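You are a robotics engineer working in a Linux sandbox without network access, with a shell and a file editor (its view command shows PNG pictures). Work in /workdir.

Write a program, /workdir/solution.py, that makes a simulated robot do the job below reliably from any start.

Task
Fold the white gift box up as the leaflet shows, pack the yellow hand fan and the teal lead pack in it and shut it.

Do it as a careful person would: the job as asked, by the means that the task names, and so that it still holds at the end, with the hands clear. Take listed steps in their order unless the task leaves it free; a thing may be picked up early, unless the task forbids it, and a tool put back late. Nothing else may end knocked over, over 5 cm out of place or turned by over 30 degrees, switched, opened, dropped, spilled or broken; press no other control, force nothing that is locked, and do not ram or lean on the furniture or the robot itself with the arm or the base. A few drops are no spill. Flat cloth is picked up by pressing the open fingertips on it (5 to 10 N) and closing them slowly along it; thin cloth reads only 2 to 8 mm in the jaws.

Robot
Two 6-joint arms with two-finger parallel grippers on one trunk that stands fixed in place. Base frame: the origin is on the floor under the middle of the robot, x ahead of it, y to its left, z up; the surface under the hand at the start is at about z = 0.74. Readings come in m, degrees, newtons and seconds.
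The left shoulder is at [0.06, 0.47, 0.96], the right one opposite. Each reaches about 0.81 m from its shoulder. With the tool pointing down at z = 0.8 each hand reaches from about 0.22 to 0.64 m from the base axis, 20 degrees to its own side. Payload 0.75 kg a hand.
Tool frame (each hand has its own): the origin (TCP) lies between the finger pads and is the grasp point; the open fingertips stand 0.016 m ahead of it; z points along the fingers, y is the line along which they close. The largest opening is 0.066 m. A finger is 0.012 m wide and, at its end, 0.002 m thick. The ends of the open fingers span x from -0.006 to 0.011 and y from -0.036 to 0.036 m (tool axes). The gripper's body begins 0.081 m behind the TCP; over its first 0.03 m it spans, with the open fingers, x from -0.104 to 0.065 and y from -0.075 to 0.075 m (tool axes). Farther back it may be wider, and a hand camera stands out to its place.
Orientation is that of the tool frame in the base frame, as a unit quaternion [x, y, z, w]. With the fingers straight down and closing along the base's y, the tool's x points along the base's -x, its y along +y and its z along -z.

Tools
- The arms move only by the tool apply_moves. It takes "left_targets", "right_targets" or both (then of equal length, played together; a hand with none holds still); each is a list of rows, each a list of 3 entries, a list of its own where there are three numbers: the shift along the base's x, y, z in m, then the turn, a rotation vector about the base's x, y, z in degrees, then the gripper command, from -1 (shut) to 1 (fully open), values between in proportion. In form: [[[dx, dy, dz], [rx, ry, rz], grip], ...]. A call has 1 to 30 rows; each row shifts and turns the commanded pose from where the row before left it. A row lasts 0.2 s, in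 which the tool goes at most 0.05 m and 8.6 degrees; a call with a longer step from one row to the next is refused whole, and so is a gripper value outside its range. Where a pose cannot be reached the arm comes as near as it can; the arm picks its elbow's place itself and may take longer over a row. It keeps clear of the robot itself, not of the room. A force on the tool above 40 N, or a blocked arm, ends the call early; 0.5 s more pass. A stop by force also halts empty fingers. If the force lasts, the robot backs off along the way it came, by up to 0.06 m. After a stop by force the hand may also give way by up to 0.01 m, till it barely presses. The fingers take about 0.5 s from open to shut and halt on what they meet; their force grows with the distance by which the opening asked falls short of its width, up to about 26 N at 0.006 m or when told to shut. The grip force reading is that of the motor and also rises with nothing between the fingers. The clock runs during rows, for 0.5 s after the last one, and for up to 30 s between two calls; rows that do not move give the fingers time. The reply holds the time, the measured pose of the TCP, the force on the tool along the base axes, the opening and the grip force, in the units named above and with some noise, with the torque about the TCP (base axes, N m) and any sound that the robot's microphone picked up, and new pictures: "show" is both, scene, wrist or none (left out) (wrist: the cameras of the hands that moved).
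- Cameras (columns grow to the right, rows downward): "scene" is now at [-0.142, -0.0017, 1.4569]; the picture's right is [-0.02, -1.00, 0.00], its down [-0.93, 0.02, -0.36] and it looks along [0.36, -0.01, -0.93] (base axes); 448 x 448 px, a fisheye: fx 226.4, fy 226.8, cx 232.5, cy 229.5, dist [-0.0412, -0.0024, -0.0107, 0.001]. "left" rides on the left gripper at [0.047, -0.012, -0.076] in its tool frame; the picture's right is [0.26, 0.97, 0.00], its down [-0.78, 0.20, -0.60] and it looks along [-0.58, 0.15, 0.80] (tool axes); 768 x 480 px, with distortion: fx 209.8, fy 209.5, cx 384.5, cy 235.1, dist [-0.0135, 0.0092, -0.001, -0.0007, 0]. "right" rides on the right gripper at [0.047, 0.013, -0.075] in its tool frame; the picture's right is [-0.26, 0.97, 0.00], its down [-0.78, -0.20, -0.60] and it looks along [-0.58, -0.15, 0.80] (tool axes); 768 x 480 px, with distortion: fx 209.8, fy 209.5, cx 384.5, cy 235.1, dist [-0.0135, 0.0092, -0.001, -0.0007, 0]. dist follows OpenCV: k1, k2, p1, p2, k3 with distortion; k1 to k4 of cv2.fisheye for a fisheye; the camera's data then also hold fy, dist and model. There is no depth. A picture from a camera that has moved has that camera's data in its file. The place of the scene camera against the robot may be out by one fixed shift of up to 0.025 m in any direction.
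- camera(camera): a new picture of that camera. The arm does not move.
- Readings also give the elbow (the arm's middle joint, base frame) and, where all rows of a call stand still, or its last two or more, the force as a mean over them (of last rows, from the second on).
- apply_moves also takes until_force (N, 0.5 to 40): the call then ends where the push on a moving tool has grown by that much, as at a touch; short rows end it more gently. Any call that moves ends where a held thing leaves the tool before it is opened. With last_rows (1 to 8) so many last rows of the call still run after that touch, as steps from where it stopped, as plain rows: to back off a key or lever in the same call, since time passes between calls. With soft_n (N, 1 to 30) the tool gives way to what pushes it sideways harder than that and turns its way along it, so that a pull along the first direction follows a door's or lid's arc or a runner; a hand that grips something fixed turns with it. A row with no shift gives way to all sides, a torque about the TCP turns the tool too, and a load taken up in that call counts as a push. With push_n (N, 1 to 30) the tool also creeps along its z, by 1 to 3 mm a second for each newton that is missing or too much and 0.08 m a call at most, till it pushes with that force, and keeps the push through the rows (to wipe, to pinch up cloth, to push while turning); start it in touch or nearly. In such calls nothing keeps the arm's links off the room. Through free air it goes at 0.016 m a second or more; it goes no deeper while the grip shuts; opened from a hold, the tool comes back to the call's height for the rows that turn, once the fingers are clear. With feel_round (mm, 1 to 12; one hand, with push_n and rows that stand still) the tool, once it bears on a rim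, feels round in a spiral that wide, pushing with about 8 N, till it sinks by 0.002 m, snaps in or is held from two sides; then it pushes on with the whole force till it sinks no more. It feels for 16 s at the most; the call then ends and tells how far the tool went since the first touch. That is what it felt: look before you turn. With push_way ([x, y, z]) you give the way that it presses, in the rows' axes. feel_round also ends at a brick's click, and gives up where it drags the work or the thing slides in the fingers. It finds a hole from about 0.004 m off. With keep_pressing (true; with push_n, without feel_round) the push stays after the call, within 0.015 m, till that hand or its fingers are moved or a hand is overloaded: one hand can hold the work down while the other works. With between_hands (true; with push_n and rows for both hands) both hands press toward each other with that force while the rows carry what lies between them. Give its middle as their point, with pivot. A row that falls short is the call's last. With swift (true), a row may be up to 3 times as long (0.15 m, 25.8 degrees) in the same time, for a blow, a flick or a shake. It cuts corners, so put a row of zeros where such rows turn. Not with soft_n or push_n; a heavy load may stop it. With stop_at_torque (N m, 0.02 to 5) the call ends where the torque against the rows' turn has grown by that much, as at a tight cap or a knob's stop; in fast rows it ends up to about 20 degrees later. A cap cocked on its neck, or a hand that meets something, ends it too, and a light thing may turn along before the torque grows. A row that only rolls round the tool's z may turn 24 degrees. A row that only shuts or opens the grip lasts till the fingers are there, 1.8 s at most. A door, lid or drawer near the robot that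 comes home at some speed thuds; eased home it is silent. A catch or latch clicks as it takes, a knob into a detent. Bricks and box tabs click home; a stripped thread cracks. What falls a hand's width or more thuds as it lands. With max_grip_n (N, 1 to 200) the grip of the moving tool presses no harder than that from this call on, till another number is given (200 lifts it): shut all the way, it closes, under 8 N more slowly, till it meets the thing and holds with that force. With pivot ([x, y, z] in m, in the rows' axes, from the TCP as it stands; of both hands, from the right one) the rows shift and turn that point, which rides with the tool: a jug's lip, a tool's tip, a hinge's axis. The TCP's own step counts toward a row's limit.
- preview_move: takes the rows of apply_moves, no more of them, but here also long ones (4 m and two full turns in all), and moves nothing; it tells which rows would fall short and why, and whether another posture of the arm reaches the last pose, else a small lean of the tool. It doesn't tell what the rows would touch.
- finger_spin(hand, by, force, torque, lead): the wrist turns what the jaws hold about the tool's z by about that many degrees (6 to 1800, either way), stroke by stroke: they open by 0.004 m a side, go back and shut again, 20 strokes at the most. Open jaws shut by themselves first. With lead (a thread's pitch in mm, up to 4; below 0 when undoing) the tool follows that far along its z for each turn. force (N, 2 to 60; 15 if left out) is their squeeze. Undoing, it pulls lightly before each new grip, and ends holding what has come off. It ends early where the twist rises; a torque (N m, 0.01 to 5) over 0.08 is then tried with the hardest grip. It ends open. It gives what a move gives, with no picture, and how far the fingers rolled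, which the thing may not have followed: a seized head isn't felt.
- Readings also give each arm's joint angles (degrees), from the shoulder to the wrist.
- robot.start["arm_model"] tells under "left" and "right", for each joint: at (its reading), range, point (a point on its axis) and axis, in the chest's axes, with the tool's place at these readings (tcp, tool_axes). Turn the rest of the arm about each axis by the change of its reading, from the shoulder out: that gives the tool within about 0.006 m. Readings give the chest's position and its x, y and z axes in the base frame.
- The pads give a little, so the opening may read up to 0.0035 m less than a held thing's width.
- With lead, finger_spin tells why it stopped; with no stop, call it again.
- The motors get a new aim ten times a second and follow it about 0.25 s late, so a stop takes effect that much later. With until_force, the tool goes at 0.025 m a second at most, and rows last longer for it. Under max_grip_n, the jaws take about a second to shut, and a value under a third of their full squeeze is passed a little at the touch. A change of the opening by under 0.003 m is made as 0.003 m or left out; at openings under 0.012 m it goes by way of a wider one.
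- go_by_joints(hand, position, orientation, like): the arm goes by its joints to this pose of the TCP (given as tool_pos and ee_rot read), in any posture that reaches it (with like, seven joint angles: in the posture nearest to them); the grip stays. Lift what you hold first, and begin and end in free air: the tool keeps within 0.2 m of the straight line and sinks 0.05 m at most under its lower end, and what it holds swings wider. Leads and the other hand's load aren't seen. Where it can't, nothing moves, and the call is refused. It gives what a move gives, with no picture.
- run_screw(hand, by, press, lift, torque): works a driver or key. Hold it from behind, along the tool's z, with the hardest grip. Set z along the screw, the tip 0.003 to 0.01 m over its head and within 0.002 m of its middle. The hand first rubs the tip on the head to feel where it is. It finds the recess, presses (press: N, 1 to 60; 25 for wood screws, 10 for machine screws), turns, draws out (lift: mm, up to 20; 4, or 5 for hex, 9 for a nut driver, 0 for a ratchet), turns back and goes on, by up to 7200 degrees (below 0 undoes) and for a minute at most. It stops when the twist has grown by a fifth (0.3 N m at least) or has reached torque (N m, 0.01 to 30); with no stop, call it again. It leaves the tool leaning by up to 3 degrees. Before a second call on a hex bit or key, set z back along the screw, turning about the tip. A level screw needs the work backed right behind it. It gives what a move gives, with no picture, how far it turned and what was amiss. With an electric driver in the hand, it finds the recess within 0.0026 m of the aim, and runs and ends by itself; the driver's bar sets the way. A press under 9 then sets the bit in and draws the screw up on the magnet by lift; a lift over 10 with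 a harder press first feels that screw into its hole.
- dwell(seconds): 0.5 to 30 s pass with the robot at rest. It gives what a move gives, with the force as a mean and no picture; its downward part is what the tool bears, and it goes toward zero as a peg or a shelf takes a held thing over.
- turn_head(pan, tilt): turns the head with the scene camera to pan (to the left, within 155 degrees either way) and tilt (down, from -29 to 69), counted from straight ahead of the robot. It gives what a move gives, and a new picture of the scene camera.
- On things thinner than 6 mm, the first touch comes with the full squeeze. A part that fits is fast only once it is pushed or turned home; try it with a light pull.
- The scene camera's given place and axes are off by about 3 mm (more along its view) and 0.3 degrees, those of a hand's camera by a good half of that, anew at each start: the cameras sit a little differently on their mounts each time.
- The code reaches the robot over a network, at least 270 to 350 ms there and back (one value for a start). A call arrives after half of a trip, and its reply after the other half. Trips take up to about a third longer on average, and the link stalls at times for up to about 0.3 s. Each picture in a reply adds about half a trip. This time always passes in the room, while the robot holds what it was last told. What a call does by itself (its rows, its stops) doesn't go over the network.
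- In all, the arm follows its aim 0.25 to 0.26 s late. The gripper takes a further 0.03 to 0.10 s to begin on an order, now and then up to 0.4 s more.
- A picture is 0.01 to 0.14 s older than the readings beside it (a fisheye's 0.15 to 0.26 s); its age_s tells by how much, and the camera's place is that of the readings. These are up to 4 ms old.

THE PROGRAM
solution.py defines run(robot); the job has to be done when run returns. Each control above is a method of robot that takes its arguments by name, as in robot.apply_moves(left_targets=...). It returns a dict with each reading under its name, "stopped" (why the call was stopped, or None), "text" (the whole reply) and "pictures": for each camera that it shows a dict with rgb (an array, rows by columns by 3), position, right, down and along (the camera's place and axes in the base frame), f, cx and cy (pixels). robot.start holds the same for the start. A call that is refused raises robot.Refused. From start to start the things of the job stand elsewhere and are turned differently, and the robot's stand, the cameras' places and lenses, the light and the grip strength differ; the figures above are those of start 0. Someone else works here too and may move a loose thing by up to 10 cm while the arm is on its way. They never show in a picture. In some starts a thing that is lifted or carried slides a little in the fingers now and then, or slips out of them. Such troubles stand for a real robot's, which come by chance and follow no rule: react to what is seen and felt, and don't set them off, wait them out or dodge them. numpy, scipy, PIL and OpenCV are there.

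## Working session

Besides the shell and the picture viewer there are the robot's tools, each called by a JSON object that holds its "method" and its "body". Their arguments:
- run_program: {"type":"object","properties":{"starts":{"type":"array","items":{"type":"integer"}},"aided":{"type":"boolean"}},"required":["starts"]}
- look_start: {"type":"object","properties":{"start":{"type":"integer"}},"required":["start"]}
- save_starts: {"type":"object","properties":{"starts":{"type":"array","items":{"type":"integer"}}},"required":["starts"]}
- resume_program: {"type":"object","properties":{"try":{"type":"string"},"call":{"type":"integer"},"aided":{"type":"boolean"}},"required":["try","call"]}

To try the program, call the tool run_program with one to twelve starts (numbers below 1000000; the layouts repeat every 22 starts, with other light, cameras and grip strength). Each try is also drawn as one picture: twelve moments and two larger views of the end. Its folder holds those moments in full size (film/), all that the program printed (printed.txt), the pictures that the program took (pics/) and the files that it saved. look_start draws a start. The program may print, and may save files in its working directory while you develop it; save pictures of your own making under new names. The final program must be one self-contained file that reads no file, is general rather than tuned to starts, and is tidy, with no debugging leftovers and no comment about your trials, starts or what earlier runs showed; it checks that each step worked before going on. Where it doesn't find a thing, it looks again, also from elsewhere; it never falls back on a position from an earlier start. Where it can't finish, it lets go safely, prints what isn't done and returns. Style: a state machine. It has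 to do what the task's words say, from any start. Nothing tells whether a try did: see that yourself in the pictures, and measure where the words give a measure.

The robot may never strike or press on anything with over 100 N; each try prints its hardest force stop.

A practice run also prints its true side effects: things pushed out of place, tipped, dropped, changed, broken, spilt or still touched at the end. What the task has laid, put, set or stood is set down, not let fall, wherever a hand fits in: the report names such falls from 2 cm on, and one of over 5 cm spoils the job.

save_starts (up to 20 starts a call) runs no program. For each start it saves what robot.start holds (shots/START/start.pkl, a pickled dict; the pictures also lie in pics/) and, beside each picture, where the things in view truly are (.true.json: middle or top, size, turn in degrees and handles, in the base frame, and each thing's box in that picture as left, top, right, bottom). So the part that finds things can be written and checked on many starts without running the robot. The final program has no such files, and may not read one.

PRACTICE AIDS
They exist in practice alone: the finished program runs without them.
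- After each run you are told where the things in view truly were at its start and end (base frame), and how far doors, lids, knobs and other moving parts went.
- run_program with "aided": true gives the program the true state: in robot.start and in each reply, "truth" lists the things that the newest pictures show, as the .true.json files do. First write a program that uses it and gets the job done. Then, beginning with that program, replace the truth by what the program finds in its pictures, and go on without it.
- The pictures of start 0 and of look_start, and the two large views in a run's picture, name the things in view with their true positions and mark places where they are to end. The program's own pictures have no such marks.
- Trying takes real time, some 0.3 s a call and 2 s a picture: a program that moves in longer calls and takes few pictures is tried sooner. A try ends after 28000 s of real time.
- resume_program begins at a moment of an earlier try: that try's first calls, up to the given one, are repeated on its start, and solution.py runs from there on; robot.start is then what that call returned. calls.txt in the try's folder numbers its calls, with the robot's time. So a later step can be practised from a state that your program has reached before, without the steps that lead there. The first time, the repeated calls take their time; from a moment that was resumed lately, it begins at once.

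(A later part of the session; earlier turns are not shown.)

```bash
cd /workdir && ls && cat dev/p8_lid.py
```

```text
__pycache__
all_left.png
all_scene.png
dev
dev_bak_065
dev_bak_072
dev_bak_075
dev_bak_079
dev_bak_080
dev_bak_084
dev_bak_085
dev_bak_087
geo.py
mk
mr
pics
runs
shots
sol_082.py
solution.py
start0
tab.py
v.png

# ---------------------------------------------------------------- shutting
# The left hand works the lid while the right one holds the box. Lid angles here are counted from the table behind
# the box: 90 is upright and 180 shut. The lid has no catch: the spring of the flap against the front wall holds it.

LID_HINGE, LID = np.array([HALF_W, 0, HEIGHT + CARD / 2]), 104.5
STAND = np.array([374.0, 0, 0])
SHUT = {'lid': 90, 'flap': 90}
UNTUCKED = {'lid': 38, 'flap': 50}      # how the lid springs back if it was pressed with the flap outside


class Shutting(Packing):

    def lid_frames(self, lid, flap=0, box=None):
        return (box or self.box).but({'lid': lid - 90, 'flap': flap}).frames()

    def wing_jaws(self, hand, lid, y, gap, under=0, box=None):
        """The jaws astride the lid and a wing from the side, with one finger that far under the lid."""
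        return self.at(hand, [188, y, -CARD / 2 - under], -Y, UP, gap, -1, frame=self.lid_frames(lid, box=box)['lid'])

    def flap_grip(self, lid, flap, gap=0, out=0):
        return self.at('left', [271, 95 + out, 0], -Y, UP, gap, frame=self.lid_frames(lid, flap)['flap'])

    def astride(self, point, tool, finger, force):
        """Open jaws over the edge between lid and flap, with the front (1) or the rear (-1) fingertip at the point."""
        along = arc(0, X, tool, 1) * cos(27) - Y * sin(27)
        return self.at('left', point - 22 * Y + 2.8 * UP, along, arc(0, X, tool - 90, 1), OPEN, finger, force)

    def on_flap(self, lid, flap, reach, push=0):
        inward = arc(0, X, lid + flap + 90, 1)
        point = arc(arc(LID_HINGE, X, lid, LID), X, lid + flap, reach) - inward * CARD / 2
        return self.astride(point, 270, 1, inward * push)

    def on_lid(self, lid, tool, reach, push=0):
        inward = arc(0, X, lid + 90, 1)
        return self.astride(arc(LID_HINGE, X, lid, reach) - inward * CARD / 2, tool, -1, inward * push)

    def roof_angles(self):
        """The lid's angle and the flap's fold, from the two fingertips that squeeze them."""
        def touching(hinge, tip):
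            x, _, z = tip - hinge
            return atan2(z, x) % 360 + atan2(2.7, np.hypot(x, z))

        pose = self.pose('left')
        tips = [self.box.local(pose.tip + s * pose.axes[:, 1] * pose.gap / 2) for s in (1, -1)]
        front, rear = sorted(tips, key=lambda tip: tip[0])
        lid = touching(LID_HINGE, rear)
        return lid, touching(arc(LID_HINGE, X, lid, LID), front) - lid

    def fold_wings(self):
        """Squeezes both wings onto the lid, sets the box square by them, and raises the lid."""
        def clamp(hand, lid, box=None):
            return self.wing_jaws(hand, lid, 84, 10, box=box)

        self.confirm()
        lid = self.box.folds['lid'] + 90
        self.plan = self.box.but({'lid': -36}, STAND)
        self.travel({hand: self.wing_jaws(hand, lid, 160, 58, 14) for hand in HANDS})
        self.move({hand: [self.wing_jaws(hand, lid, 104, 58, 14), self.wing_jaws(hand, lid + 10, 84, 44),
                          clamp(hand, max(lid, 22))] for hand in HANDS}, step=10, rest=3)
        stages = self.box.on_the_way(STAND, 4)
        self.move({hand: [clamp(hand, 22, box) for box in stages] for hand in HANDS}, step=6, turn=2, rest=1)
        self.move({hand: [clamp(hand, angle, self.plan) for angle in (33, 44, 55)] for hand in HANDS}, step=8, rest=1)
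        self.box = self.plan
        self.unclamp_wing('left')
        self.box.folds.update({'left wing': 90, 'right wing': 160})
        self.look(['scene', 'left'], place_doubt=(6, 6, 3), folds={'lid': 5})
        self.box.folds['right wing'] = 90
        if abs(self.box.folds['lid'] + 36) > 15:
            raise Trouble('the lid has not come up')

    def unclamp_wing(self, hand):
        leaving = [self.wing_jaws(hand, 55, *at) for at in ((84, 44, 3), (112, 50, 6), (160, 50, 6))]
        self.move({hand: leaving}, step=8, sliding=True)

    def hold_rim(self):
        """Presses the right side wall down near its front end, out of the wing's way."""
        def rim(out=0, up=0):
            return self.at('right', [-43, 110.5 + out, HEIGHT + 6.5 + up], lean(60), -X)

        self.move({'right': [self.at('right', [-30, 140, 170], lean(30), -X), rim(15, 25)]}, rest=2)
        self.look(['right'], place_doubt=(3, 3, 1), folds={'lid': 3})
        self.move({'right': rim(0, 10)}, rest=1)
        self.settle('right')
        self.move({'right': [rim(), rim().but(force=-11 * UP)]}, step=4, rest=1)

    def check_rim(self):
        if self.goal['right'].tip[2] - self.pose('right').tip[2] > 10:
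            raise Trouble('the right hand has slipped off the rim')

    def swing_lid(self):
        """Takes the lid over by the flap, and swings it over the box while creasing the flap."""
        flap = self.box.folds['flap']
        grip = partial(self.flap_grip, self.box.folds['lid'] + 90, flap)
        self.move({'left': grip(60, 60)}, rest=1)
        self.settle('left')
        self.move({'left': [grip(60), grip()]}, step=12, rest=3)
        self.check_pinch('left', 'flap')
        self.plan = self.box.but({'lid': -5, 'flap': 52})
        if self.goal['right'].gap < OPEN:
            self.unclamp_wing('right')
        self.hold_rim()
        for angles in ((65, np.clip(flap, 20, 50)), (80, 50), (92, 78), (98, 103), (90, 78), (85, 60)):
            self.move({'left': self.flap_grip(*angles)}, step=10, rest=1)
            self.check_pinch('left', 'flap')
            self.check_rim()
        self.move({'left': [self.flap_grip(84, 56, 50, out) for out in (0, 45)]}, step=15, rest=1)
        self.box = self.plan

    def tuck_flap(self):
        """Squeezes flap and lid together till the flap clears the front wall, and lowers the flap into the box."""
        self.look(CAMERAS, place_doubt=(5, 5, 2), folds={'lid': 5, 'flap': 5})
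        rest = np.array([self.box.folds['lid'] + 90, self.box.folds['flap']])
        self.plan = self.box.but(SHUT)
        first = self.on_flap(*rest, 49)
        self.move({'left': [self.goal['left'].but(60 * UP), first.but(38 * UP), first.but(18 * UP)]}, rest=1)
        self.settle('left')
        self.move({'left': first}, step=6)
        for *angles, reach, push in ((90, 52, 50, 0.2), (100, 54, 51, 0.4), (109, 60, 52, 0.7),
                                     (115, 71, 53, 1.1), (118, 85, 53, 1.7), (119, 100, 54, 2.1)):
            self.move({'left': self.on_flap(*np.maximum(angles, rest), reach, push)}, step=6, rest=1, sliding=True)
            self.check_rim()
        self.move({'left': self.goal['left'].but(gap=42)}, rest=6, sliding=True, max_grip_n=6)
        if self.roof_angles()[1] < 105:
            raise Trouble('the flap is not folded far enough to clear the front wall')
        self.move({'left': self.stance('left').but(force=self.box.axes @ [0.3, 0, -1.2])}, sliding=True)
        self.lower_roof(9)
        rim = self.goal['right'].but(force=(0, 0, 0))
        self.move({'right': [rim, rim.but(self.mirror('right') @ [0, 40, 30])]}, step=15, sliding=True)
        if not self.lower_roof(14):
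            raise Trouble('the lid is stuck')
        pushing = [self.on_lid(153, 288, 62, 1.5), self.on_lid(158, 280, 75, 1.5)]
        self.move({'left': pushing}, step=6, rest=1, sliding=True, max_grip_n=200)

    def lower_roof(self, lag):
        """Turns the squeezed lid and flap down, and says if the flap got in before the hand was lag mm behind."""
        for _ in range(10):
            if self.roof_angles()[0] > 145:
                return True
            if self.pose('left').tip[2] - self.goal['left'].tip[2] > lag:
                break
            lowered = self.goal['left'].turned(self.box.point(*LID_HINGE), -4.5 * self.box.axes @ Y)
            self.move({'left': lowered}, step=6, rest=1, sliding=True)
        return False

    def press_lid(self):
        """Presses the lid shut, and sees that it stays so."""
        self.plan = self.box.but(SHUT)
        for stage in ((165, 275, 80, 1.5), (175, 272, 80, 2), (180, 270, 80, 4), (180, 270, 80, 10)):
            self.move({'left': self.on_lid(*stage)}, step=6, rest=1, sliding=True)
            if self.pose('left').tip[2] - self.goal['left'].tip[2] > 15:
                raise Trouble('the lid does not go down')
        self.call('dwell', seconds=3)
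        self.move({'left': self.goal['left'].but(60 * UP, force=(0, 0, 0))}, step=10, rest=2)
        self.go_aside(*HANDS)
        self.inspect(HANDS, ['lid'])
        if self.box.folds['lid'] < 55 or not self.lid_is_past(176):
            self.box, self.plan = self.box.but(SHUT), self.box.but(UNTUCKED)
            raise Trouble('the lid has sprung open')

    def lid_is_past(self, angle):
        """Looks from behind the box whether the mat shows where the lid would hide it at this angle."""
        x, y, _ = self.box.place
        self.travel({'left': within_reach('left', lookout('left', x + 60, y + 75, 130, 150))})
        view = self.view('left')
        self.go_aside('left')
        R, t = self.lid_frames(angle)['lid']
        edge = np.linspace([233, -80, 0], [233, 40, 0], 30) @ R.T + t
        return is_mat(view.colours(view.pixels(edge)[None])).mean() > 0.85

    def return_to_lid(self):
        """Picks the state to go on from by how the lid stands, and puts the hands where that state needs them."""
        lid = self.box.folds['lid'] + 90
        if lid > 145 or lid > 115 and self.lid_is_past(165):
            self.travel({'left': self.on_lid(145, 275, 80)})
            return 'press the lid shut'
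        if lid > 65:
            self.travel({'left': self.flap_grip(lid, self.box.folds['flap'], 60, 60)})
            return 'swing the lid over'
        return 'fold the wings in'
```

```bash
cd /workdir && diff dev_bak_087/p8_lid.py dev/p8_lid.py; for f in dev/p[1-9]*_*.py; do b=$(basename $f); cmp -s $f dev_bak_087/$b || echo "differs $b"; done; cat dev/p9_run.py; cat mr mk
```

```text
77,80c77,83
<         """Presses the right side wall down by its outer edge, out of the wing's way."""
<         rim = self.at('right', [-42, 112.5, HEIGHT + 4.3], lean(75), UP)
<         above = self.at('right', [-30, 140, 170], lean(30), -X)
<         self.move({'right': [above, rim.but(self.mirror('right') @ [0, 15, 25]), rim.but(10 * UP)]}, rest=1)
---
>         """Presses the right side wall down near its front end, out of the wing's way."""
>         def rim(out=0, up=0):
>             return self.at('right', [-43, 110.5 + out, HEIGHT + 6.5 + up], lean(60), -X)
> 
>         self.move({'right': [self.at('right', [-30, 140, 170], lean(30), -X), rim(15, 25)]}, rest=2)
>         self.look(['right'], place_doubt=(3, 3, 1), folds={'lid': 3})
>         self.move({'right': rim(0, 10)}, rest=1)
82c85,89
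<         self.move({'right': [rim, rim.but(force=-11 * UP)]}, step=4, rest=1)
---
>         self.move({'right': [rim(), rim().but(force=-11 * UP)]}, step=4, rest=1)
> 
>     def check_rim(self):
>         if self.goal['right'].tip[2] - self.pose('right').tip[2] > 10:
>             raise Trouble('the right hand has slipped off the rim')
86c93,94
<         grip = partial(self.flap_grip, 55, self.box.folds['flap'])
---
>         flap = self.box.folds['flap']
>         grip = partial(self.flap_grip, self.box.folds['lid'] + 90, flap)
91,92c99,101
<         self.plan = self.box.but({'lid': 10, 'flap': 47})
<         self.unclamp_wing('right')
---
>         self.plan = self.box.but({'lid': -5, 'flap': 52})
>         if self.goal['right'].gap < OPEN:
>             self.unclamp_wing('right')
94c103
<         for angles in ((75, 20), (95, 50), (108, 75), (116, 98), (108, 75), (102, 58)):
---
>         for angles in ((65, np.clip(flap, 20, 50)), (80, 50), (92, 78), (98, 103), (90, 78), (85, 60)):
97c106,107
<         self.move({'left': [self.flap_grip(100, 54, 50, out) for out in (0, 45)]}, step=15, rest=1)
---
>             self.check_rim()
>         self.move({'left': [self.flap_grip(84, 56, 50, out) for out in (0, 45)]}, step=15, rest=1)
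105,106c115,116
<         first = self.on_flap(*rest, 48)
<         self.move({'left': [self.goal['left'].but(60 * UP), first.but(32 * UP), first.but(18 * UP)]}, rest=1)
---
>         first = self.on_flap(*rest, 49)
>         self.move({'left': [self.goal['left'].but(60 * UP), first.but(38 * UP), first.but(18 * UP)]}, rest=1)
109,110c119,120
<         for *angles, reach, push in ((101, 50, 49, 0.3), (110, 58, 50, 0.6), (117, 70, 52, 1.1),
<                                      (119, 85, 53, 1.7), (120, 100, 54, 2.1)):
---
>         for *angles, reach, push in ((90, 52, 50, 0.2), (100, 54, 51, 0.4), (109, 60, 52, 0.7),
>                                      (115, 71, 53, 1.1), (118, 85, 53, 1.7), (119, 100, 54, 2.1)):
111a122
>             self.check_rim()
118c129
<         self.move({'right': [rim, rim.but(self.mirror('right') @ [0, 40, 30])]}, step=15)
---
>         self.move({'right': [rim, rim.but(self.mirror('right') @ [0, 40, 30])]}, step=15, sliding=True)
162c173,174
<         if self.box.folds['lid'] > 55 or self.box.folds['lid'] > 25 and self.lid_is_past(165):
---
>         lid = self.box.folds['lid'] + 90
>         if lid > 145 or lid > 115 and self.lid_is_past(165):
165,167c177,179
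<         if self.box.folds['lid'] > -5 and self.box.folds['flap'] > 30:
<             self.hold_rim()
<             return 'tuck the flap in'
---
>         if lid > 65:
>             self.travel({'left': self.flap_grip(lid, self.box.folds['flap'], 60, 60)})
>             return 'swing the lid over'
differs p8_lid.py

# ---------------------------------------------------------------- the state machine

class Job(Shutting):

    def back_off(self):
        """Puts back what is carried, lets go of the box, and draws both hands back along their fingers."""
        self.recover(HANDS)
        grip, self.load = self.load, None
        if grip and self.holds(grip):
            self.travel({grip.hand: grip.pose(grip.place, 0, LOW)})
            self.put_down(grip, grip.place)
        paths = {}
        for hand in HANDS:
            pose = self.pose(hand).but(gap=min(self.gap(hand) + 16, OPEN))
            paths[hand] = [pose, within_reach(hand, pose.but(-60 * pose.axes[:, 2] * (pose.tip[2] < TABLE + 250)))]
        self.move({hand: path[0] for hand, path in paths.items()}, rest=2, sliding=True, max_grip_n=200)
        self.move(paths, step=15, sliding=True)
        if self.box:
            self.go_aside(*HANDS)

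    def take_stock(self):
        """Backs off, and finds out how the box stands now."""
        self.back_off()
        if self.box:
            changing = [name for name in FOLDS if abs(self.plan.folds[name] - self.box.folds[name]) > 15]
            self.inspect(CAMERAS, changing, trust=0)

    def has_strayed(self):
        return (np.abs(self.box.place - WORK) > ([50, 65, 15] if self.latched else [30, 35, 10])).any()

    def regroup(self):
        """After trouble: takes stock, and tries once to fetch the box back if it has strayed while its lid is open."""
        self.take_stock()
        if 'back' in self.creased and self.box.folds['lid'] < -60 and self.has_strayed():
            hand = min(HANDS, key=self.way_to_wing)
            try:
                self.take_wing(hand)
                self.carry(hand, WORK)
                self.confirm()
            except Trouble:
                self.take_stock()


def step(action, *arguments):
    return lambda job: action(job, *arguments)


# state: (action, next state, state after trouble if not the same).
# An action raises Trouble where a check fails, and may name the next state itself.
STATES = {
    'find the box': (Job.survey, 'clear the table', None),
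    'clear the table': (Job.clear_table, 'centre the flat box', None),
    'centre the flat box': (Job.centre_blank, 'fold the back wall', None),
    'fold the back wall': (Job.fold_back_wall, 'fold the front wall', None),
    'fold the front wall': (Job.fold_front_wall, 'turn in the back ears', None),
    'turn in the back ears': (step(Job.turn_in_ears, 'back'), 'turn in the front ears', None),
    'turn in the front ears': (step(Job.turn_in_ears, 'front'), 'squeeze the front ears', None),
    'squeeze the front ears': (Job.squeeze_front_ears, 'fold the left side', None),
    'fold the left side': (step(Job.fold_side, 'left'), 'fold the right side', None),
    'fold the right side': (step(Job.fold_side, 'right'), 'pack the lead pack', None),
    'pack the lead pack': (step(Job.pack, LEAD_PACK), 'pack the hand fan', None),
    'pack the hand fan': (step(Job.pack, HAND_FAN), 'fold the wings in', None),
    'fold the wings in': (Job.fold_wings, 'swing the lid over', 'return to the lid'),
    'swing the lid over': (Job.swing_lid, 'tuck the flap in', 'return to the lid'),
    'tuck the flap in': (Job.tuck_flap, 'press the lid shut', 'return to the lid'),
    'press the lid shut': (Job.press_lid, None, 'return to the lid'),
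    'return to the lid': (Job.return_to_lid, 'fold the wings in', None),
}
TRIES = 4


def still_to_do(state):
    return [state] + still_to_do(STATES[state][1]) if state else []


def run(robot):
    job, state, troubles, upset = Job(robot), 'find the box', Counter(), False
    while state and troubles[state] < TRIES:
        action, following, fallback = STATES[state]
        try:
            if upset:
                job.regroup()
            upset = False
            state = action(job) or following
        except Trouble as trouble:
            print(f'Trouble in "{state}": {trouble}.')
            troubles[state] += 1
            upset = True
            if troubles[state] < TRIES:
                state = fallback or state
    if state is None:
        print('Done: the box is folded, packed and shut.')
        return
    try:
        job.back_off()
    except Trouble as trouble:
        print(f'The hands could not be taken clear: {trouble}.')
    print('Not done: ' + ', '.join(still_to_do(state)) + '.')
#!/bin/bash
# mr BODY [RUN CALL] : build with the debug harness, optionally from a saved moment
cd /workdir/dev; ST=""
if [ -n "$2" ]; then python3 state.py $2 $3; ST=st.py; fi
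../mk p[1-9]*_*.py $ST dbg.py $1.py
#!/bin/bash
cd /workdir/dev; cat "$@" > ../solution.py; python3 -m py_compile ../solution.py
```

```bash
cd /workdir && wc -l dev/p*.py && cat dev/p4_move.py dev/p5_hands.py
```

```text
  125 dev/p1_arm.py
  122 dev/p2_box.py
  286 dev/p3_see.py
  119 dev/p3t_things.py
  197 dev/p4_move.py
  179 dev/p5_hands.py
  319 dev/p6_job.py
  215 dev/p7_pack.py
  181 dev/p8_lid.py
   99 dev/p9_run.py
 1842 total
# ---------------------------------------------------------------- moving

class Trouble(Exception):
    """A step did not go as it should."""


class Pose:
    """Middle of the fingertips, tool axes, opening of the jaws, and the force that the tips are to exert."""

    def __init__(self, tip, axes, gap=0.0, force=(0, 0, 0)):
        self.tip, self.axes, self.gap, self.force = np.array(tip, float), axes, gap, np.array(force, float)

    def but(self, by=(0, 0, 0), **changes):
        pose = Pose(**{**vars(self), **changes})
        pose.tip = pose.tip + by
        return pose

    def turned(self, centre, vector):
        R = to_matrix(vector)
        return Pose(centre + R @ (self.tip - centre), R @ self.axes, self.gap, R @ self.force)

    def toward(self, goal, share):
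        turn = to_matrix(to_vector(goal.axes @ self.axes.T) * share)
        return Pose(self.tip + (goal.tip - self.tip) * share, turn @ self.axes,
                    self.gap + (goal.gap - self.gap) * share, self.force + (goal.force - self.force) * share)

    def shift_to(self, goal):
        return np.linalg.norm(goal.tip - self.tip)

    def turn_to(self, goal):
        return np.linalg.norm(to_vector(goal.axes @ self.axes.T))

    def rows_to(self, goal, step, turn):
        return max(self.shift_to(goal) / step, self.turn_to(goal) / turn, np.linalg.norm(goal.force - self.force) / 4)

    def joints(self, hand, near=None):
        return inverse(hand, self.tip - self.axes @ TIP, self.axes, near)


def levers(hand, q):
    """Torque about each joint (N m) for each newton at the fingertips."""
    elbow, wrist, R, axes = chain(hand, q)
    tip = wrist + R @ (TIP + [0, 0, WRIST])
    return np.cross(axes, tip - np.array([shoulder(hand)] * 2 + [elbow] + [wrist] * 3)) / 1000


class Arms:
    """Moves the fingertips to true poses, allowing for the soft joints and the errors of their readings."""

    STIFFNESS = np.radians([43, 265, 227, 10, 37, 10])      # of the joints, in N m a degree

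    def __init__(self, robot):
        self.robot, self.reply, self.sight = robot, robot.start, Sight()
        self.aim = {hand: self.read_pose(hand) for hand in HANDS}
        self.goal = {hand: self.pose(hand) for hand in HANDS}
        self.lean = {hand: np.zeros(6) for hand in HANDS}
        self.trim = {hand: np.zeros(6) for hand in HANDS}
        self.clicks = 0

    def call(self, control, **arguments):
        try:
            reply = getattr(self.robot, control)(**arguments)
        except self.robot.Refused as refusal:
            raise Trouble(f'{control} was refused: {refusal}') from refusal
        self.reply = {**self.reply, 'pictures': {}, **reply}
        self.clicks += sum(line.count('click') for line in reply['text'].splitlines() if line.startswith('heard'))
        return self.reply

    def read_pose(self, hand):
        position, orientation = self.reply[hand + '_tool_pos'], self.reply[hand + '_ee_rot']
        return np.array(position) * 1000, Rotation.from_quat(orientation).as_matrix()

    def offsets(self, hand):
        return self.sight.error[hand][:6]

    def joints(self, hand):
        q = joint_readings(self.reply, hand)
        exact = inverse(hand, *self.read_pose(hand), q)
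        return (q if exact is None or np.abs(exact - q).max() > 2 else exact) + self.offsets(hand)

    def gap(self, hand):
        return self.reply[hand + '_width'] * 1000

    def pose(self, hand):
        p, R = forward(hand, self.joints(hand))
        return Pose(p + R @ TIP, R, self.gap(hand))

    def stance(self, hand):
        """Where a hand has got to, with the opening that it was told."""
        return self.pose(hand).but(gap=self.goal[hand].gap)

    def solve(self, hand, pose, near):
        """The joint angles for a pose that are next to `near`, with the wrist's spin kept off its stop."""
        q = pose.joints(hand, near)
        if q is None:
            raise Trouble(f'the {hand} hand cannot reach {pose.tip.round()}')
        q[5] = np.clip(near[5] + wrap(q[5] - near[5]), *(self.offsets(hand)[5] + np.array([-1, 1]) * SPIN_LIMIT))
        return q

    def goal_joints(self, hand):
        return self.solve(hand, self.goal[hand], self.joints(hand))

    def jump(self, hand, pose):
        """Goes to a pose by the joints, which also puts the robot's aim and ours in step again."""
        q = self.solve(hand, pose, self.joints(hand))
        p, R = self._aim(hand, pose, q)
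        self.call('go_by_joints', hand=hand, position=(p / 1000).tolist(),
                  orientation=Rotation.from_matrix(R).as_quat().tolist(),
                  like=np.insert(q - self.offsets(hand), 2, 0).tolist())
        self.aim[hand], self.goal[hand] = (p, R), pose

    def _aim(self, hand, pose, q):
        aim = motor_aim(hand, q - self.offsets(hand), self.lean[hand]) + self.trim[hand]
        return forward(hand, aim + levers(hand, q) @ pose.force / self.STIFFNESS)

    def _row(self, hand, pose, q):
        """The row that takes the aim on to pose, and the joints there."""
        after = self.solve(hand, pose, q)
        self.lean[hand] = np.clip(self.lean[hand] + (after - q) / 0.04, -1, 1)
        p, R = self._aim(hand, pose, after)
        shift, turn = p - self.aim[hand][0], to_vector(R @ self.aim[hand][1].T)
        if np.linalg.norm(shift) + np.linalg.norm(turn) < 1e-6:
            shift, turn = np.zeros(3), np.zeros(3)
        share = min(1, 49 / (np.linalg.norm(shift) + 1e-9), 8.5 / (np.linalg.norm(turn) + 1e-9))
        self.aim[hand] = (self.aim[hand][0] + shift * share, to_matrix(turn * share) @ self.aim[hand][1])
        grip = float(np.clip(pose.gap / 33 - 1, -1, 1))
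        return [(shift * share / 1000).tolist(), (turn * share).tolist(), grip], after

    def _steps(self, paths, step, turn):
        """The poses of each hand from row to row."""
        paths = {hand: [self.goal[hand]] + (path if isinstance(path, list) else [path]) for hand, path in paths.items()}
        steps = []
        for i in range(1, max(map(len, paths.values()))):
            legs = {hand: (path[min(i, len(path)) - 1], path[min(i, len(path) - 1)]) for hand, path in paths.items()}
            count = 1 + int(max(a.rows_to(b, step, turn) for a, b in legs.values()) - 1e-6)
            steps += [{hand: a.toward(b, k / count) for hand, (a, b) in legs.items()} for k in range(1, count + 1)]
        return steps

    def move(self, paths, step=30, turn=7, rest=0, show='none', sliding=False, **options):
        """Takes each hand in paths through its poses, by at most step mm and turn degrees in 0.2 s.

        One jolt on the way is borne with. With sliding, card may also slip out of the jaws."""
        steps, jolts = self._steps(paths, step, turn), 0
        if any(pose.joints(hand) is None for poses in steps for hand, pose in poses.items()):
            raise Trouble('a pose is out of reach')
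        steps += steps[-1:] * rest
        while steps:
            targets = {}
            for hand in paths:
                q, targets[hand + '_targets'] = self.goal_joints(hand), []
                for poses in steps[:30]:
                    row, q = self._row(hand, poses[hand], q)
                    targets[hand + '_targets'].append(row)
                    self.goal[hand] = poses[hand]
            self.call('apply_moves', show=show if len(steps) <= 30 else 'none', **targets, **options)
            why = self.reply['stopped'] or ('a pose is out of reach' if 'out of reach' in self.reply['text'] else '')
            if not why:
                steps = steps[30:]
                continue
            self.recover(paths)
            jolts += 'force' in why
            row = re.search(r'row (\d+)', why)
            if not row or not (sliding if 'left the tool' in why else 'force' in why and jolts < 2):
                raise Trouble(why)
            steps = steps[min(int(row.group(1)), len(steps) - 1):]

    def recover(self, moved):
        """After a stop, which makes both arms go slack: those that moved stay put, the other resumes its goal."""
        goals = {**self.goal, **{hand: self.stance(hand) for hand in moved}}
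        for hand in sorted(HANDS, key=lambda hand: hand in moved):
            try:
                self.jump(hand, goals[hand])
            except Trouble:
                self.aim[hand], self.goal[hand] = self.read_pose(hand), self.stance(hand)

    def shortfall(self, hand):
        return self.goal_joints(hand) - self.joints(hand)

    def settle(self, *hands):
        """In free air: nudges joints that friction has caught off their goal, and learns what they still lack."""
        caught = [hand for hand in hands if self.pose(hand).shift_to(self.goal[hand]) > 3]
        for hand in caught:
            short = self.shortfall(hand)
            self.lean[hand] = np.where(np.abs(short) > 0.12, np.sign(short), self.lean[hand])
        if caught:
            self.move({hand: self.goal[hand] for hand in caught}, rest=2)
        for hand in hands:
            self.trim[hand] = self.trim[hand] + 0.7 * np.clip(self.shortfall(hand), -0.5, 0.5)

    def view(self, camera):
        if camera not in self.reply['pictures']:
            self.call('camera', camera=camera)
        view = View(camera, self.reply)
        view.locate(self.sight.error[camera])
        return view



# ---------------------------------------------------------------- working at the box
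# Places and directions are given in the box's frame for the left hand, and mirrored for the right.

X, Y = np.array([1.0, 0.0, 0.0]), np.array([0.0, 1.0, 0.0])
OPEN = 66.0
CAMERAS = ('scene',) + HANDS


def lean(inward=0, ahead=0):
    """The way the fingers point: down, but turned toward the other hand and toward the lid."""
    return rot_x(-inward) @ rot_y(-ahead) @ -UP


def arc(hinge, out, angle, radius):
    """The point at that radius on a panel that lay along `out` and has been folded up by angle."""
    return hinge + (out * cos(angle) + UP * sin(angle)) * radius


def lookout(hand, x, y, height, spin=45, inward=0, ahead=0):
    """A pose in the base frame from which a hand's camera looks at the table."""
    s = SIDE[hand]
    return Pose([x, y, TABLE + height], rot_x(-s * inward) @ rot_y(-ahead) @ rot_z(-s * spin) @ tool_axes(-UP, Y), OPEN)


def stretched(hand, pose):
    q = pose.joints(hand)
    return q is None or q[2] < 34 or q[1] > 66


def within_reach(hand, pose, least=0, about=None):
    """The pose with the hand leaning back toward the shoulder as far as the arm needs, freely or about one axis."""
    axis = unit(np.cross(UP, shoulder(hand) - pose.tip))
    axis = axis if about is None else about * np.sign(about @ axis)
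    poses = [pose.but(axes=to_matrix(axis * angle) @ pose.axes) for angle in range(least, 36)]
    return next((near for near in poses if not stretched(hand, near)), poses[-1])


class Hands(Arms):
    """Poses, small moves and looks at the box."""

    def __init__(self, robot):
        super().__init__(robot)
        self.box = None         # the box as it was last seen or felt
        self.plan = None        # the box as the step in hand is to leave it
        self.latched = set()    # folds that no longer move

    @property
    def headroom(self):
        return 175.0 if self.box and self.box.folds['back'] > 45 else 120.0

    def mirror(self, hand):
        return self.box.axes * [1, SIDE[hand], 1]

    def local(self, hand, point):
        return self.box.local(point) * [1, SIDE[hand], 1]

    def at(self, hand, point, along=-UP, closing=Y, gap=0, finger=0, force=(0, 0, 0), frame=None):
        """A pose with the point between the fingertips, or at the one on the side `finger` (1 or -1) of closing."""
        R, origin = frame or (self.box.axes, self.box.point(0, 0, 0))
        M = R * [1, SIDE[hand], 1]
        axes = tool_axes(M @ along, M @ closing * SIDE[hand])
        tip = origin + M @ point - axes[:, 1] * SIDE[hand] * finger * gap / 2
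        return Pose(tip, axes, gap, self.mirror(hand) @ force)

    def overhead(self, hand, pose):
        """The pose raised over everything on the table, and drawn in as far as the arm needs."""
        pose = pose.but(tip=[*pose.tip[:2], max(pose.tip[2], TABLE + self.headroom)], force=(0, 0, 0))
        nearer = (pose.but(unit(shoulder(hand) - pose.tip) * [mm, mm, 0]) for mm in range(0, 300, 8))
        return next((near for near in nearer if not stretched(hand, near)), pose)

    def travel(self, goals):
        """Takes each hand up, across by its joints, and down to its goal."""
        paths = {}
        for hand, goal in goals.items():
            ends = [self.overhead(hand, pose) for pose in (self.goal[hand], goal)]
            a, b = (pose.joints(hand) for pose in ends)
            if a is None or b is None:
                raise Trouble('a pose is out of reach')
            across = [forward(hand, q) for q in np.linspace(a, b, 5)[1:]]
            paths[hand] = [ends[0], *(self.overhead(hand, Pose(p + R @ TIP, R, goal.gap)) for p, R in across), goal]
        self.move(paths, step=45, turn=8.3)
        self.settle(*goals)

    def go_aside(self, *hands):
        """Takes hands out of each other's way, to where their cameras see the box."""
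        def aside(hand):
            x, y, _ = self.box.place
            frame = np.eye(3), np.array([x, y if y * SIDE[hand] > 0 else 0, TABLE])
            return self.at(hand, [10, 200, self.headroom + 20], lean(10), Y - 0.15 * X, OPEN, frame=frame)

        self.travel({hand: aside(hand) for hand in hands})

    def hold(self, hand, pose, brace=(0, 0, 0)):
        """Presses the box on the table with the shut fingertips; brace is a side force against the other hand's."""
        self.travel({hand: pose.but(8 * UP)})
        self.move({hand: [pose, pose.but(force=-13 * UP), pose.but(force=self.mirror(hand) @ brace - 13 * UP)]}, step=4)

    def pin(self, hand, pose, brace=(0, 0, 0)):
        """Holds the box down, and has the other hand's camera make sure that it is still where it was."""
        place = self.box.place.copy()
        self.hold(hand, pose, brace)
        self.inspect([OTHER[hand]])
        if np.linalg.norm(self.box.place - place) > 15:
            raise Trouble('the box has moved')

    def let_go(self, hand):
        """Lifts a hand that holds the box down and takes it aside."""
        pose = self.stance(hand)
        self.move({hand: [pose, pose.but(15 * UP), self.overhead(hand, pose)]})
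        self.go_aside(hand)

    def pinches(self, hand):
        return 0.4 < self.gap(hand) < 5

    def check_pinch(self, hand, what):
        if not self.pinches(hand):
            raise Trouble(f'the {what} is not in the {hand} jaws')

    def scoop(self, hand, hinge, out, length, tilt=8, depth=24, firm=1.0):
        """Lifts a flat panel by its edge with the pad of one open finger, and pinches it upright.

        Gives a maker of poses for that finger on the panel's arc. A try that slips leaves the edge a
        little raised, which gives the next one a better purchase."""
        def finger(angle, radius, push=0, down=0, gap=OPEN, tilt=tilt):
            force = -arc(0, out, angle, push * firm) - down * UP
            pose = self.at(hand, arc(centre, out, angle, radius), -arc(0, out, 90 - tilt, 1), out, gap, 1, force)
            return within_reach(hand, pose, about=pose.axes[:, 1])

        for _ in range(5):
            centre = np.array([*hinge, 0.0])
            self.travel({hand: finger(0, length + 3.5).but(8 * UP)})
            landing = [finger(0, length + 3.5), finger(0, length + 3.5, down=2.5), finger(0, length, 4, 2)]
            self.move({hand: landing}, step=4, rest=2)
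            pose = self.pose(hand)
            touch = self.local(hand, pose.tip + pose.axes[:, 1] * SIDE[hand] * OPEN / 2) - centre
            centre = centre + touch @ UP * UP + np.clip(touch @ out - length, -2, 2) * out
            lifting = [finger(angle, length, 3) for angle in (0, 3, 15, 27, 39, 51, 63)]
            self.move({hand: [finger(0, length, 3.5, 1), *lifting]})
            closing = [finger(72, length - 4), finger(80, length - 24), finger(83, length - depth, gap=26)]
            self.move({hand: closing}, step=10, rest=1)
            self.move({hand: finger(87, length - depth, gap=0, tilt=3)}, step=10, rest=3)
            if self.pinches(hand):
                return finger
            firm = min(firm + 0.05, 1)
        raise Trouble(f'the {hand} hand could not lift a panel off the table')

    def fit(self, views, box, place_doubt=(20, 20, 8), folds=None):
        """Fits a box's place and these folds, or else all that stand loose, to the edges in the pictures."""
        folds = folds or {name: 9 for name, angle in box.folds.items() if abs(angle) > 5 and name not in self.latched}
        return self.sight.fit(views, box, (25, 15, 8, 4, 3), place_doubt, folds)

    def look(self, cameras, **doubts):
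        """Brings the box up to date where it can have changed only a little."""
        if self.fit([self.view(camera) for camera in cameras], self.box, **doubts) < 30:
            raise Trouble('the box does not look as it should')

    def inspect(self, cameras, folds=(), trust=250):
        """Finds the box anew: as planned, unless a wide search over its place and these folds beats that by trust."""
        views = [self.view(camera) for camera in cameras]
        outlines = Outlines(views)
        rivals = [self.plan.but()] + [outlines.search(box, folds) for box in dict.fromkeys((self.plan, self.box))]
        merits = [self.fit(views, box) + outlines.score(box) for box in rivals]
        merits[0] += trust
        self.box = self.plan = rivals[int(np.argmax(merits))]

    def verify(self, cameras, *folds):
        """Makes sure that these folds have come out as planned."""
        plan = self.plan
        self.inspect(cameras, folds)
        for name in folds:
            seen, planned = self.box.folds[name], plan.folds[name]
            if abs(seen - planned) > 22:
                raise Trouble(f'the {name} fold stands at {seen:.0f} degrees, not {planned:.0f}')

    def confirm(self, *folds):
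        """Takes both hands aside, and verifies the box from there."""
        self.go_aside(*HANDS)
        self.verify(HANDS, *folds)
```

```bash
cd /workdir && grep -n "swing the lid" runs/090_start118/dbg.txt | head; awk '/fold the wings in/{f=1} f' runs/090_start118/dbg.txt | cut -c1-220 | head -120
```

```text
254:== swing the lid over 322 t740
277:== swing the lid over 350 t797
299:== swing the lid over 375 t845
303:>> Trouble in "swing the lid over": the flap is not in the left jaws.
308:== swing the lid over 387 t869
312:>> Trouble in "swing the lid over": the flap is not in the left jaws.
317:== swing the lid over 399 t893
321:>> Trouble in "swing the lid over": the flap is not in the left jaws.
326:== swing the lid over 412 t918
330:>> Trouble in "swing the lid over": the flap is not in the left jaws.
== fold the wings in 311 t716
  insp(202+13207* 201+13205) 314 t718 [385.   9.  -1.] err [-0.7  0.8 -0.1] lid=-86/-85 lw=90/80 rw=99/89
#317 fold_wings l e[ 1  3 -1] r e[ 0  2 -2] | box=(384,7,-1.0,0) lid=-69 lw=162 pack=(391,59,753,179,0) rw=162
#318 fold_wings l e[2 4 1] r e[1 0 0] | back=91 box=(376,0,0.0,1) fan=(381,-2,786,89,11) lid=-67 lw=164 pack=(382,52,754,180,1)
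#319 fold_wings l e[3 2 0] r e[1 2 0] | fan=(379,-3,787,89,11) lid=-38
#320 unclamp_wi<fold_wings l e[-1  0  0] | lw=93
  look(372) 322 t740 [377.   3.   0.] err [-2.4  2.7  0.8] lid=-34/-38 lw=90/93 rw=160/162
== swing the lid over 322 t740
#323 swing_lid l e[1 2 0] | 
#324 swing_lid l e[-1  1 -1] w0.7 | 
#325 unclamp_wi<swing_lid r e[0 0 1] | pack=(382,50,754,179,1) rw=94
#326 hold_rim<swing_lid r e[-1  1  1] | box=(375,-2,-1.0,1) front=90
  look(64) 327 t754 [375.   0.   0.] err [-4.6  1.1  0.9] lid=-33/-37 lw=90/93 rw=90/94
#328 hold_rim<swing_lid r e[-1  1  2] | 
#329 hold_rim<swing_lid r e[-1  3 -2] | lid=-35
#330 swing_lid l e[0 0 2] w0.7 | box=(377,-3,-2.0,0) fan=(382,-5,786,87,12) flap=13 lid=-21 pack=(385,49,754,178,0)
#331 swing_lid l e[0 0 1] w0.7 | flap=42 lid=-4 pack=(387,48,754,178,0)
#332 swing_lid l e[-1  0  2] w0.7 | box=(379,-3,-3.0,1) fan=(384,-6,787,87,12) flap=68 lid=9
#333 swing_lid l e[-1  1  0] w0.7 | flap=94 lid=15
#334 swing_lid l e[0 0 0] w0.7 | flap=69 lid=8
#335 swing_lid l e[ 1  0 -1] w0.7 | flap=51 lid=4 pack=(389,48,753,177,0)
#336 swing_lid l e[ 1 -1  1] | flap=48
== tuck the flap in 336 t773
  look(398) 339 t773 [383.  -1.  -3.] err [-2.1  2.4 -0.6] lid=-11/-10 flap=53/48 lw=90/93 rw=90/93
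>> Trouble in "tuck the flap in": a pose is out of reach.
#342 back_off<take_stock l e[0 0 0] r e[ 0 -1  0] | lid=-10
#343 back_off<take_stock l e[ 0 -3 -2] r e[-1 -2 -2] | 
  insp(373+9097 411+20440 420+20449*) 348 t787 [384.  -2.  -3.] err [-1.1  0.9 -0.3] lid=-14/-12 flap=59/48 lw=92/93 rw=91/93
== return to the lid 348 t787
#349 travel<return_to_ | lid=-12
== swing the lid over 350 t797
#351 swing_lid l e[0 0 0] | 
#352 swing_lid l e[-1  0 -1] w0.7 | box=(381,-4,-4.0,0) flap=56
#353 hold_rim<swing_lid r e[0 0 1] | fan=(386,-6,786,86,12) pack=(391,47,754,176,0)
  look(55) 354 t806 [382.  -3.  -3.] err [-4.  -0.4  1.1] lid=-10/-11 flap=59/56 lw=92/93 rw=91/93
#355 hold_rim<swing_lid r e[ 0 -1  0] | 
#356 hold_rim<swing_lid r e[-4  2 -2] | 
#357 swing_lid l e[ 0  0 -1] w0.7 | flap=46 lid=-22
#358 swing_lid l e[ 1  0 -1] w0.7 | lid=-7
#359 swing_lid l e[0 1 0] w0.7 | flap=73 lid=6
#360 swing_lid l e[-2  1 -1] w0.7 | flap=96 lid=14
#361 swing_lid l e[-2  1 -1] w0.7 | flap=72 lid=6
#362 swing_lid l e[-3  0 -1] w0.7 | flap=53 lid=1
#363 swing_lid l e[-2 -1  1] | 
== tuck the flap in 363 t824
  look(398) 366 t824 [385.  -1.  -4.] err [-2.1  1.9 -0.4] lid=-10/1 flap=52/52 lw=92/93 rw=91/93
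>> Trouble in "tuck the flap in": a pose is out of reach.
#369 back_off<take_stock l e[-1  0  1] r e[-1  0  0] | 
#370 back_off<take_stock l e[ 0 -2  3] r e[-3 -1  0] | 
  insp(368+8806 456+19906* 420+19912) 374 t836 [386.  -2.  -4.] err [-1.2  0.6 -0. ] lid=-10/-9 flap=142/52 lw=93/93 rw=92/93
== return to the lid 374 t836
#375 travel<return_to_ | lid=-9
== swing the lid over 375 t845
#376 swing_lid l e[-1  0  0] | 
#377 swing_lid l e[ 3  1 -2] | box=(380,-16,-5.0,0) fan=(384,-20,786,84,11) flap=51 lid=-4 lw=98 pack=(390,34,753,175,2)
  . MISSED check_pinc<swing_lid
>> Trouble in "swing the lid over": the flap is not in the left jaws.
#380 back_off<take_stock l e[ 2  0 -1] r e[0 0 0] | lid=-11 lw=101
#381 back_off<take_stock l e[ 2 -2  1] r e[ 0 -1 -3] | lw=93
  insp(463+20043* 463+20043) 386 t862 [384. -15.  -5.] err [-1.   0.3  0.6] lid=-11/-11 flap=141/51 lw=93/93 rw=92/93
== return to the lid 386 t862
== swing the lid over 387 t869
#388 swing_lid l e[ 0  0 -1] | 
#389 swing_lid l e[ 2  1 -1] | box=(376,-28,-7.0,0) fan=(380,-31,786,83,11) lid=-7 lw=102 pack=(388,22,753,173,0)
  . MISSED check_pinc<swing_lid
>> Trouble in "swing the lid over": the flap is not in the left jaws.
#392 back_off<take_stock l e[2 0 0] r e[ 0  0 -1] | lid=-12 lw=105
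#393 back_off<take_stock l e[ 5  1 -1] r e[ 0  1 -1] | lw=93
  insp(473+20022 472+20029*) 398 t886 [380. -26.  -7.] err [-0.9  1.  -0.1] lid=-12/-13 flap=142/51 lw=92/93 rw=93/93
== return to the lid 398 t886
== swing the lid over 399 t893
#400 swing_lid l e[2 1 1] | 
#401 swing_lid l e[-3  0 -3] | box=(371,-40,-8.0,0) fan=(375,-44,786,82,11) lid=-8 lw=102 pack=(384,10,753,172,0)
  . MISSED check_pinc<swing_lid
>> Trouble in "swing the lid over": the flap is not in the left jaws.
#404 back_off<take_stock l e[ 0 -1  0] r e[0 0 0] | lid=-12 lw=113
#405 back_off<take_stock l e[ 0 -2  1] r e[-2  2 -3] | lw=93
  insp(481+20142 482+20142*) 410 t910 [375. -38.  -8.] err [-1.1  0.5  0.1] lid=-11/-12 flap=143/51 lw=93/93 rw=93/93
== return to the lid 410 t910
== swing the lid over 412 t918
#413 swing_lid l e[ 0  0 -1] | 
#414 swing_lid l e[ 2  2 -3] | box=(366,-51,-9.0,0) fan=(370,-54,786,81,11) lid=-9 lw=98 pack=(380,-1,753,171,0) rw=92
  . MISSED check_pinc<swing_lid
>> Trouble in "swing the lid over": the flap is not in the left jaws.
#417 back_off l e[1 0 0] r e[0 0 0] | lid=-13 lw=100
#418 back_off l e[ 1 -1  2] r e[-1  0  1] | lw=93
>> Not done: swing the lid over, tuck the flap in, press the lid shut.
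```

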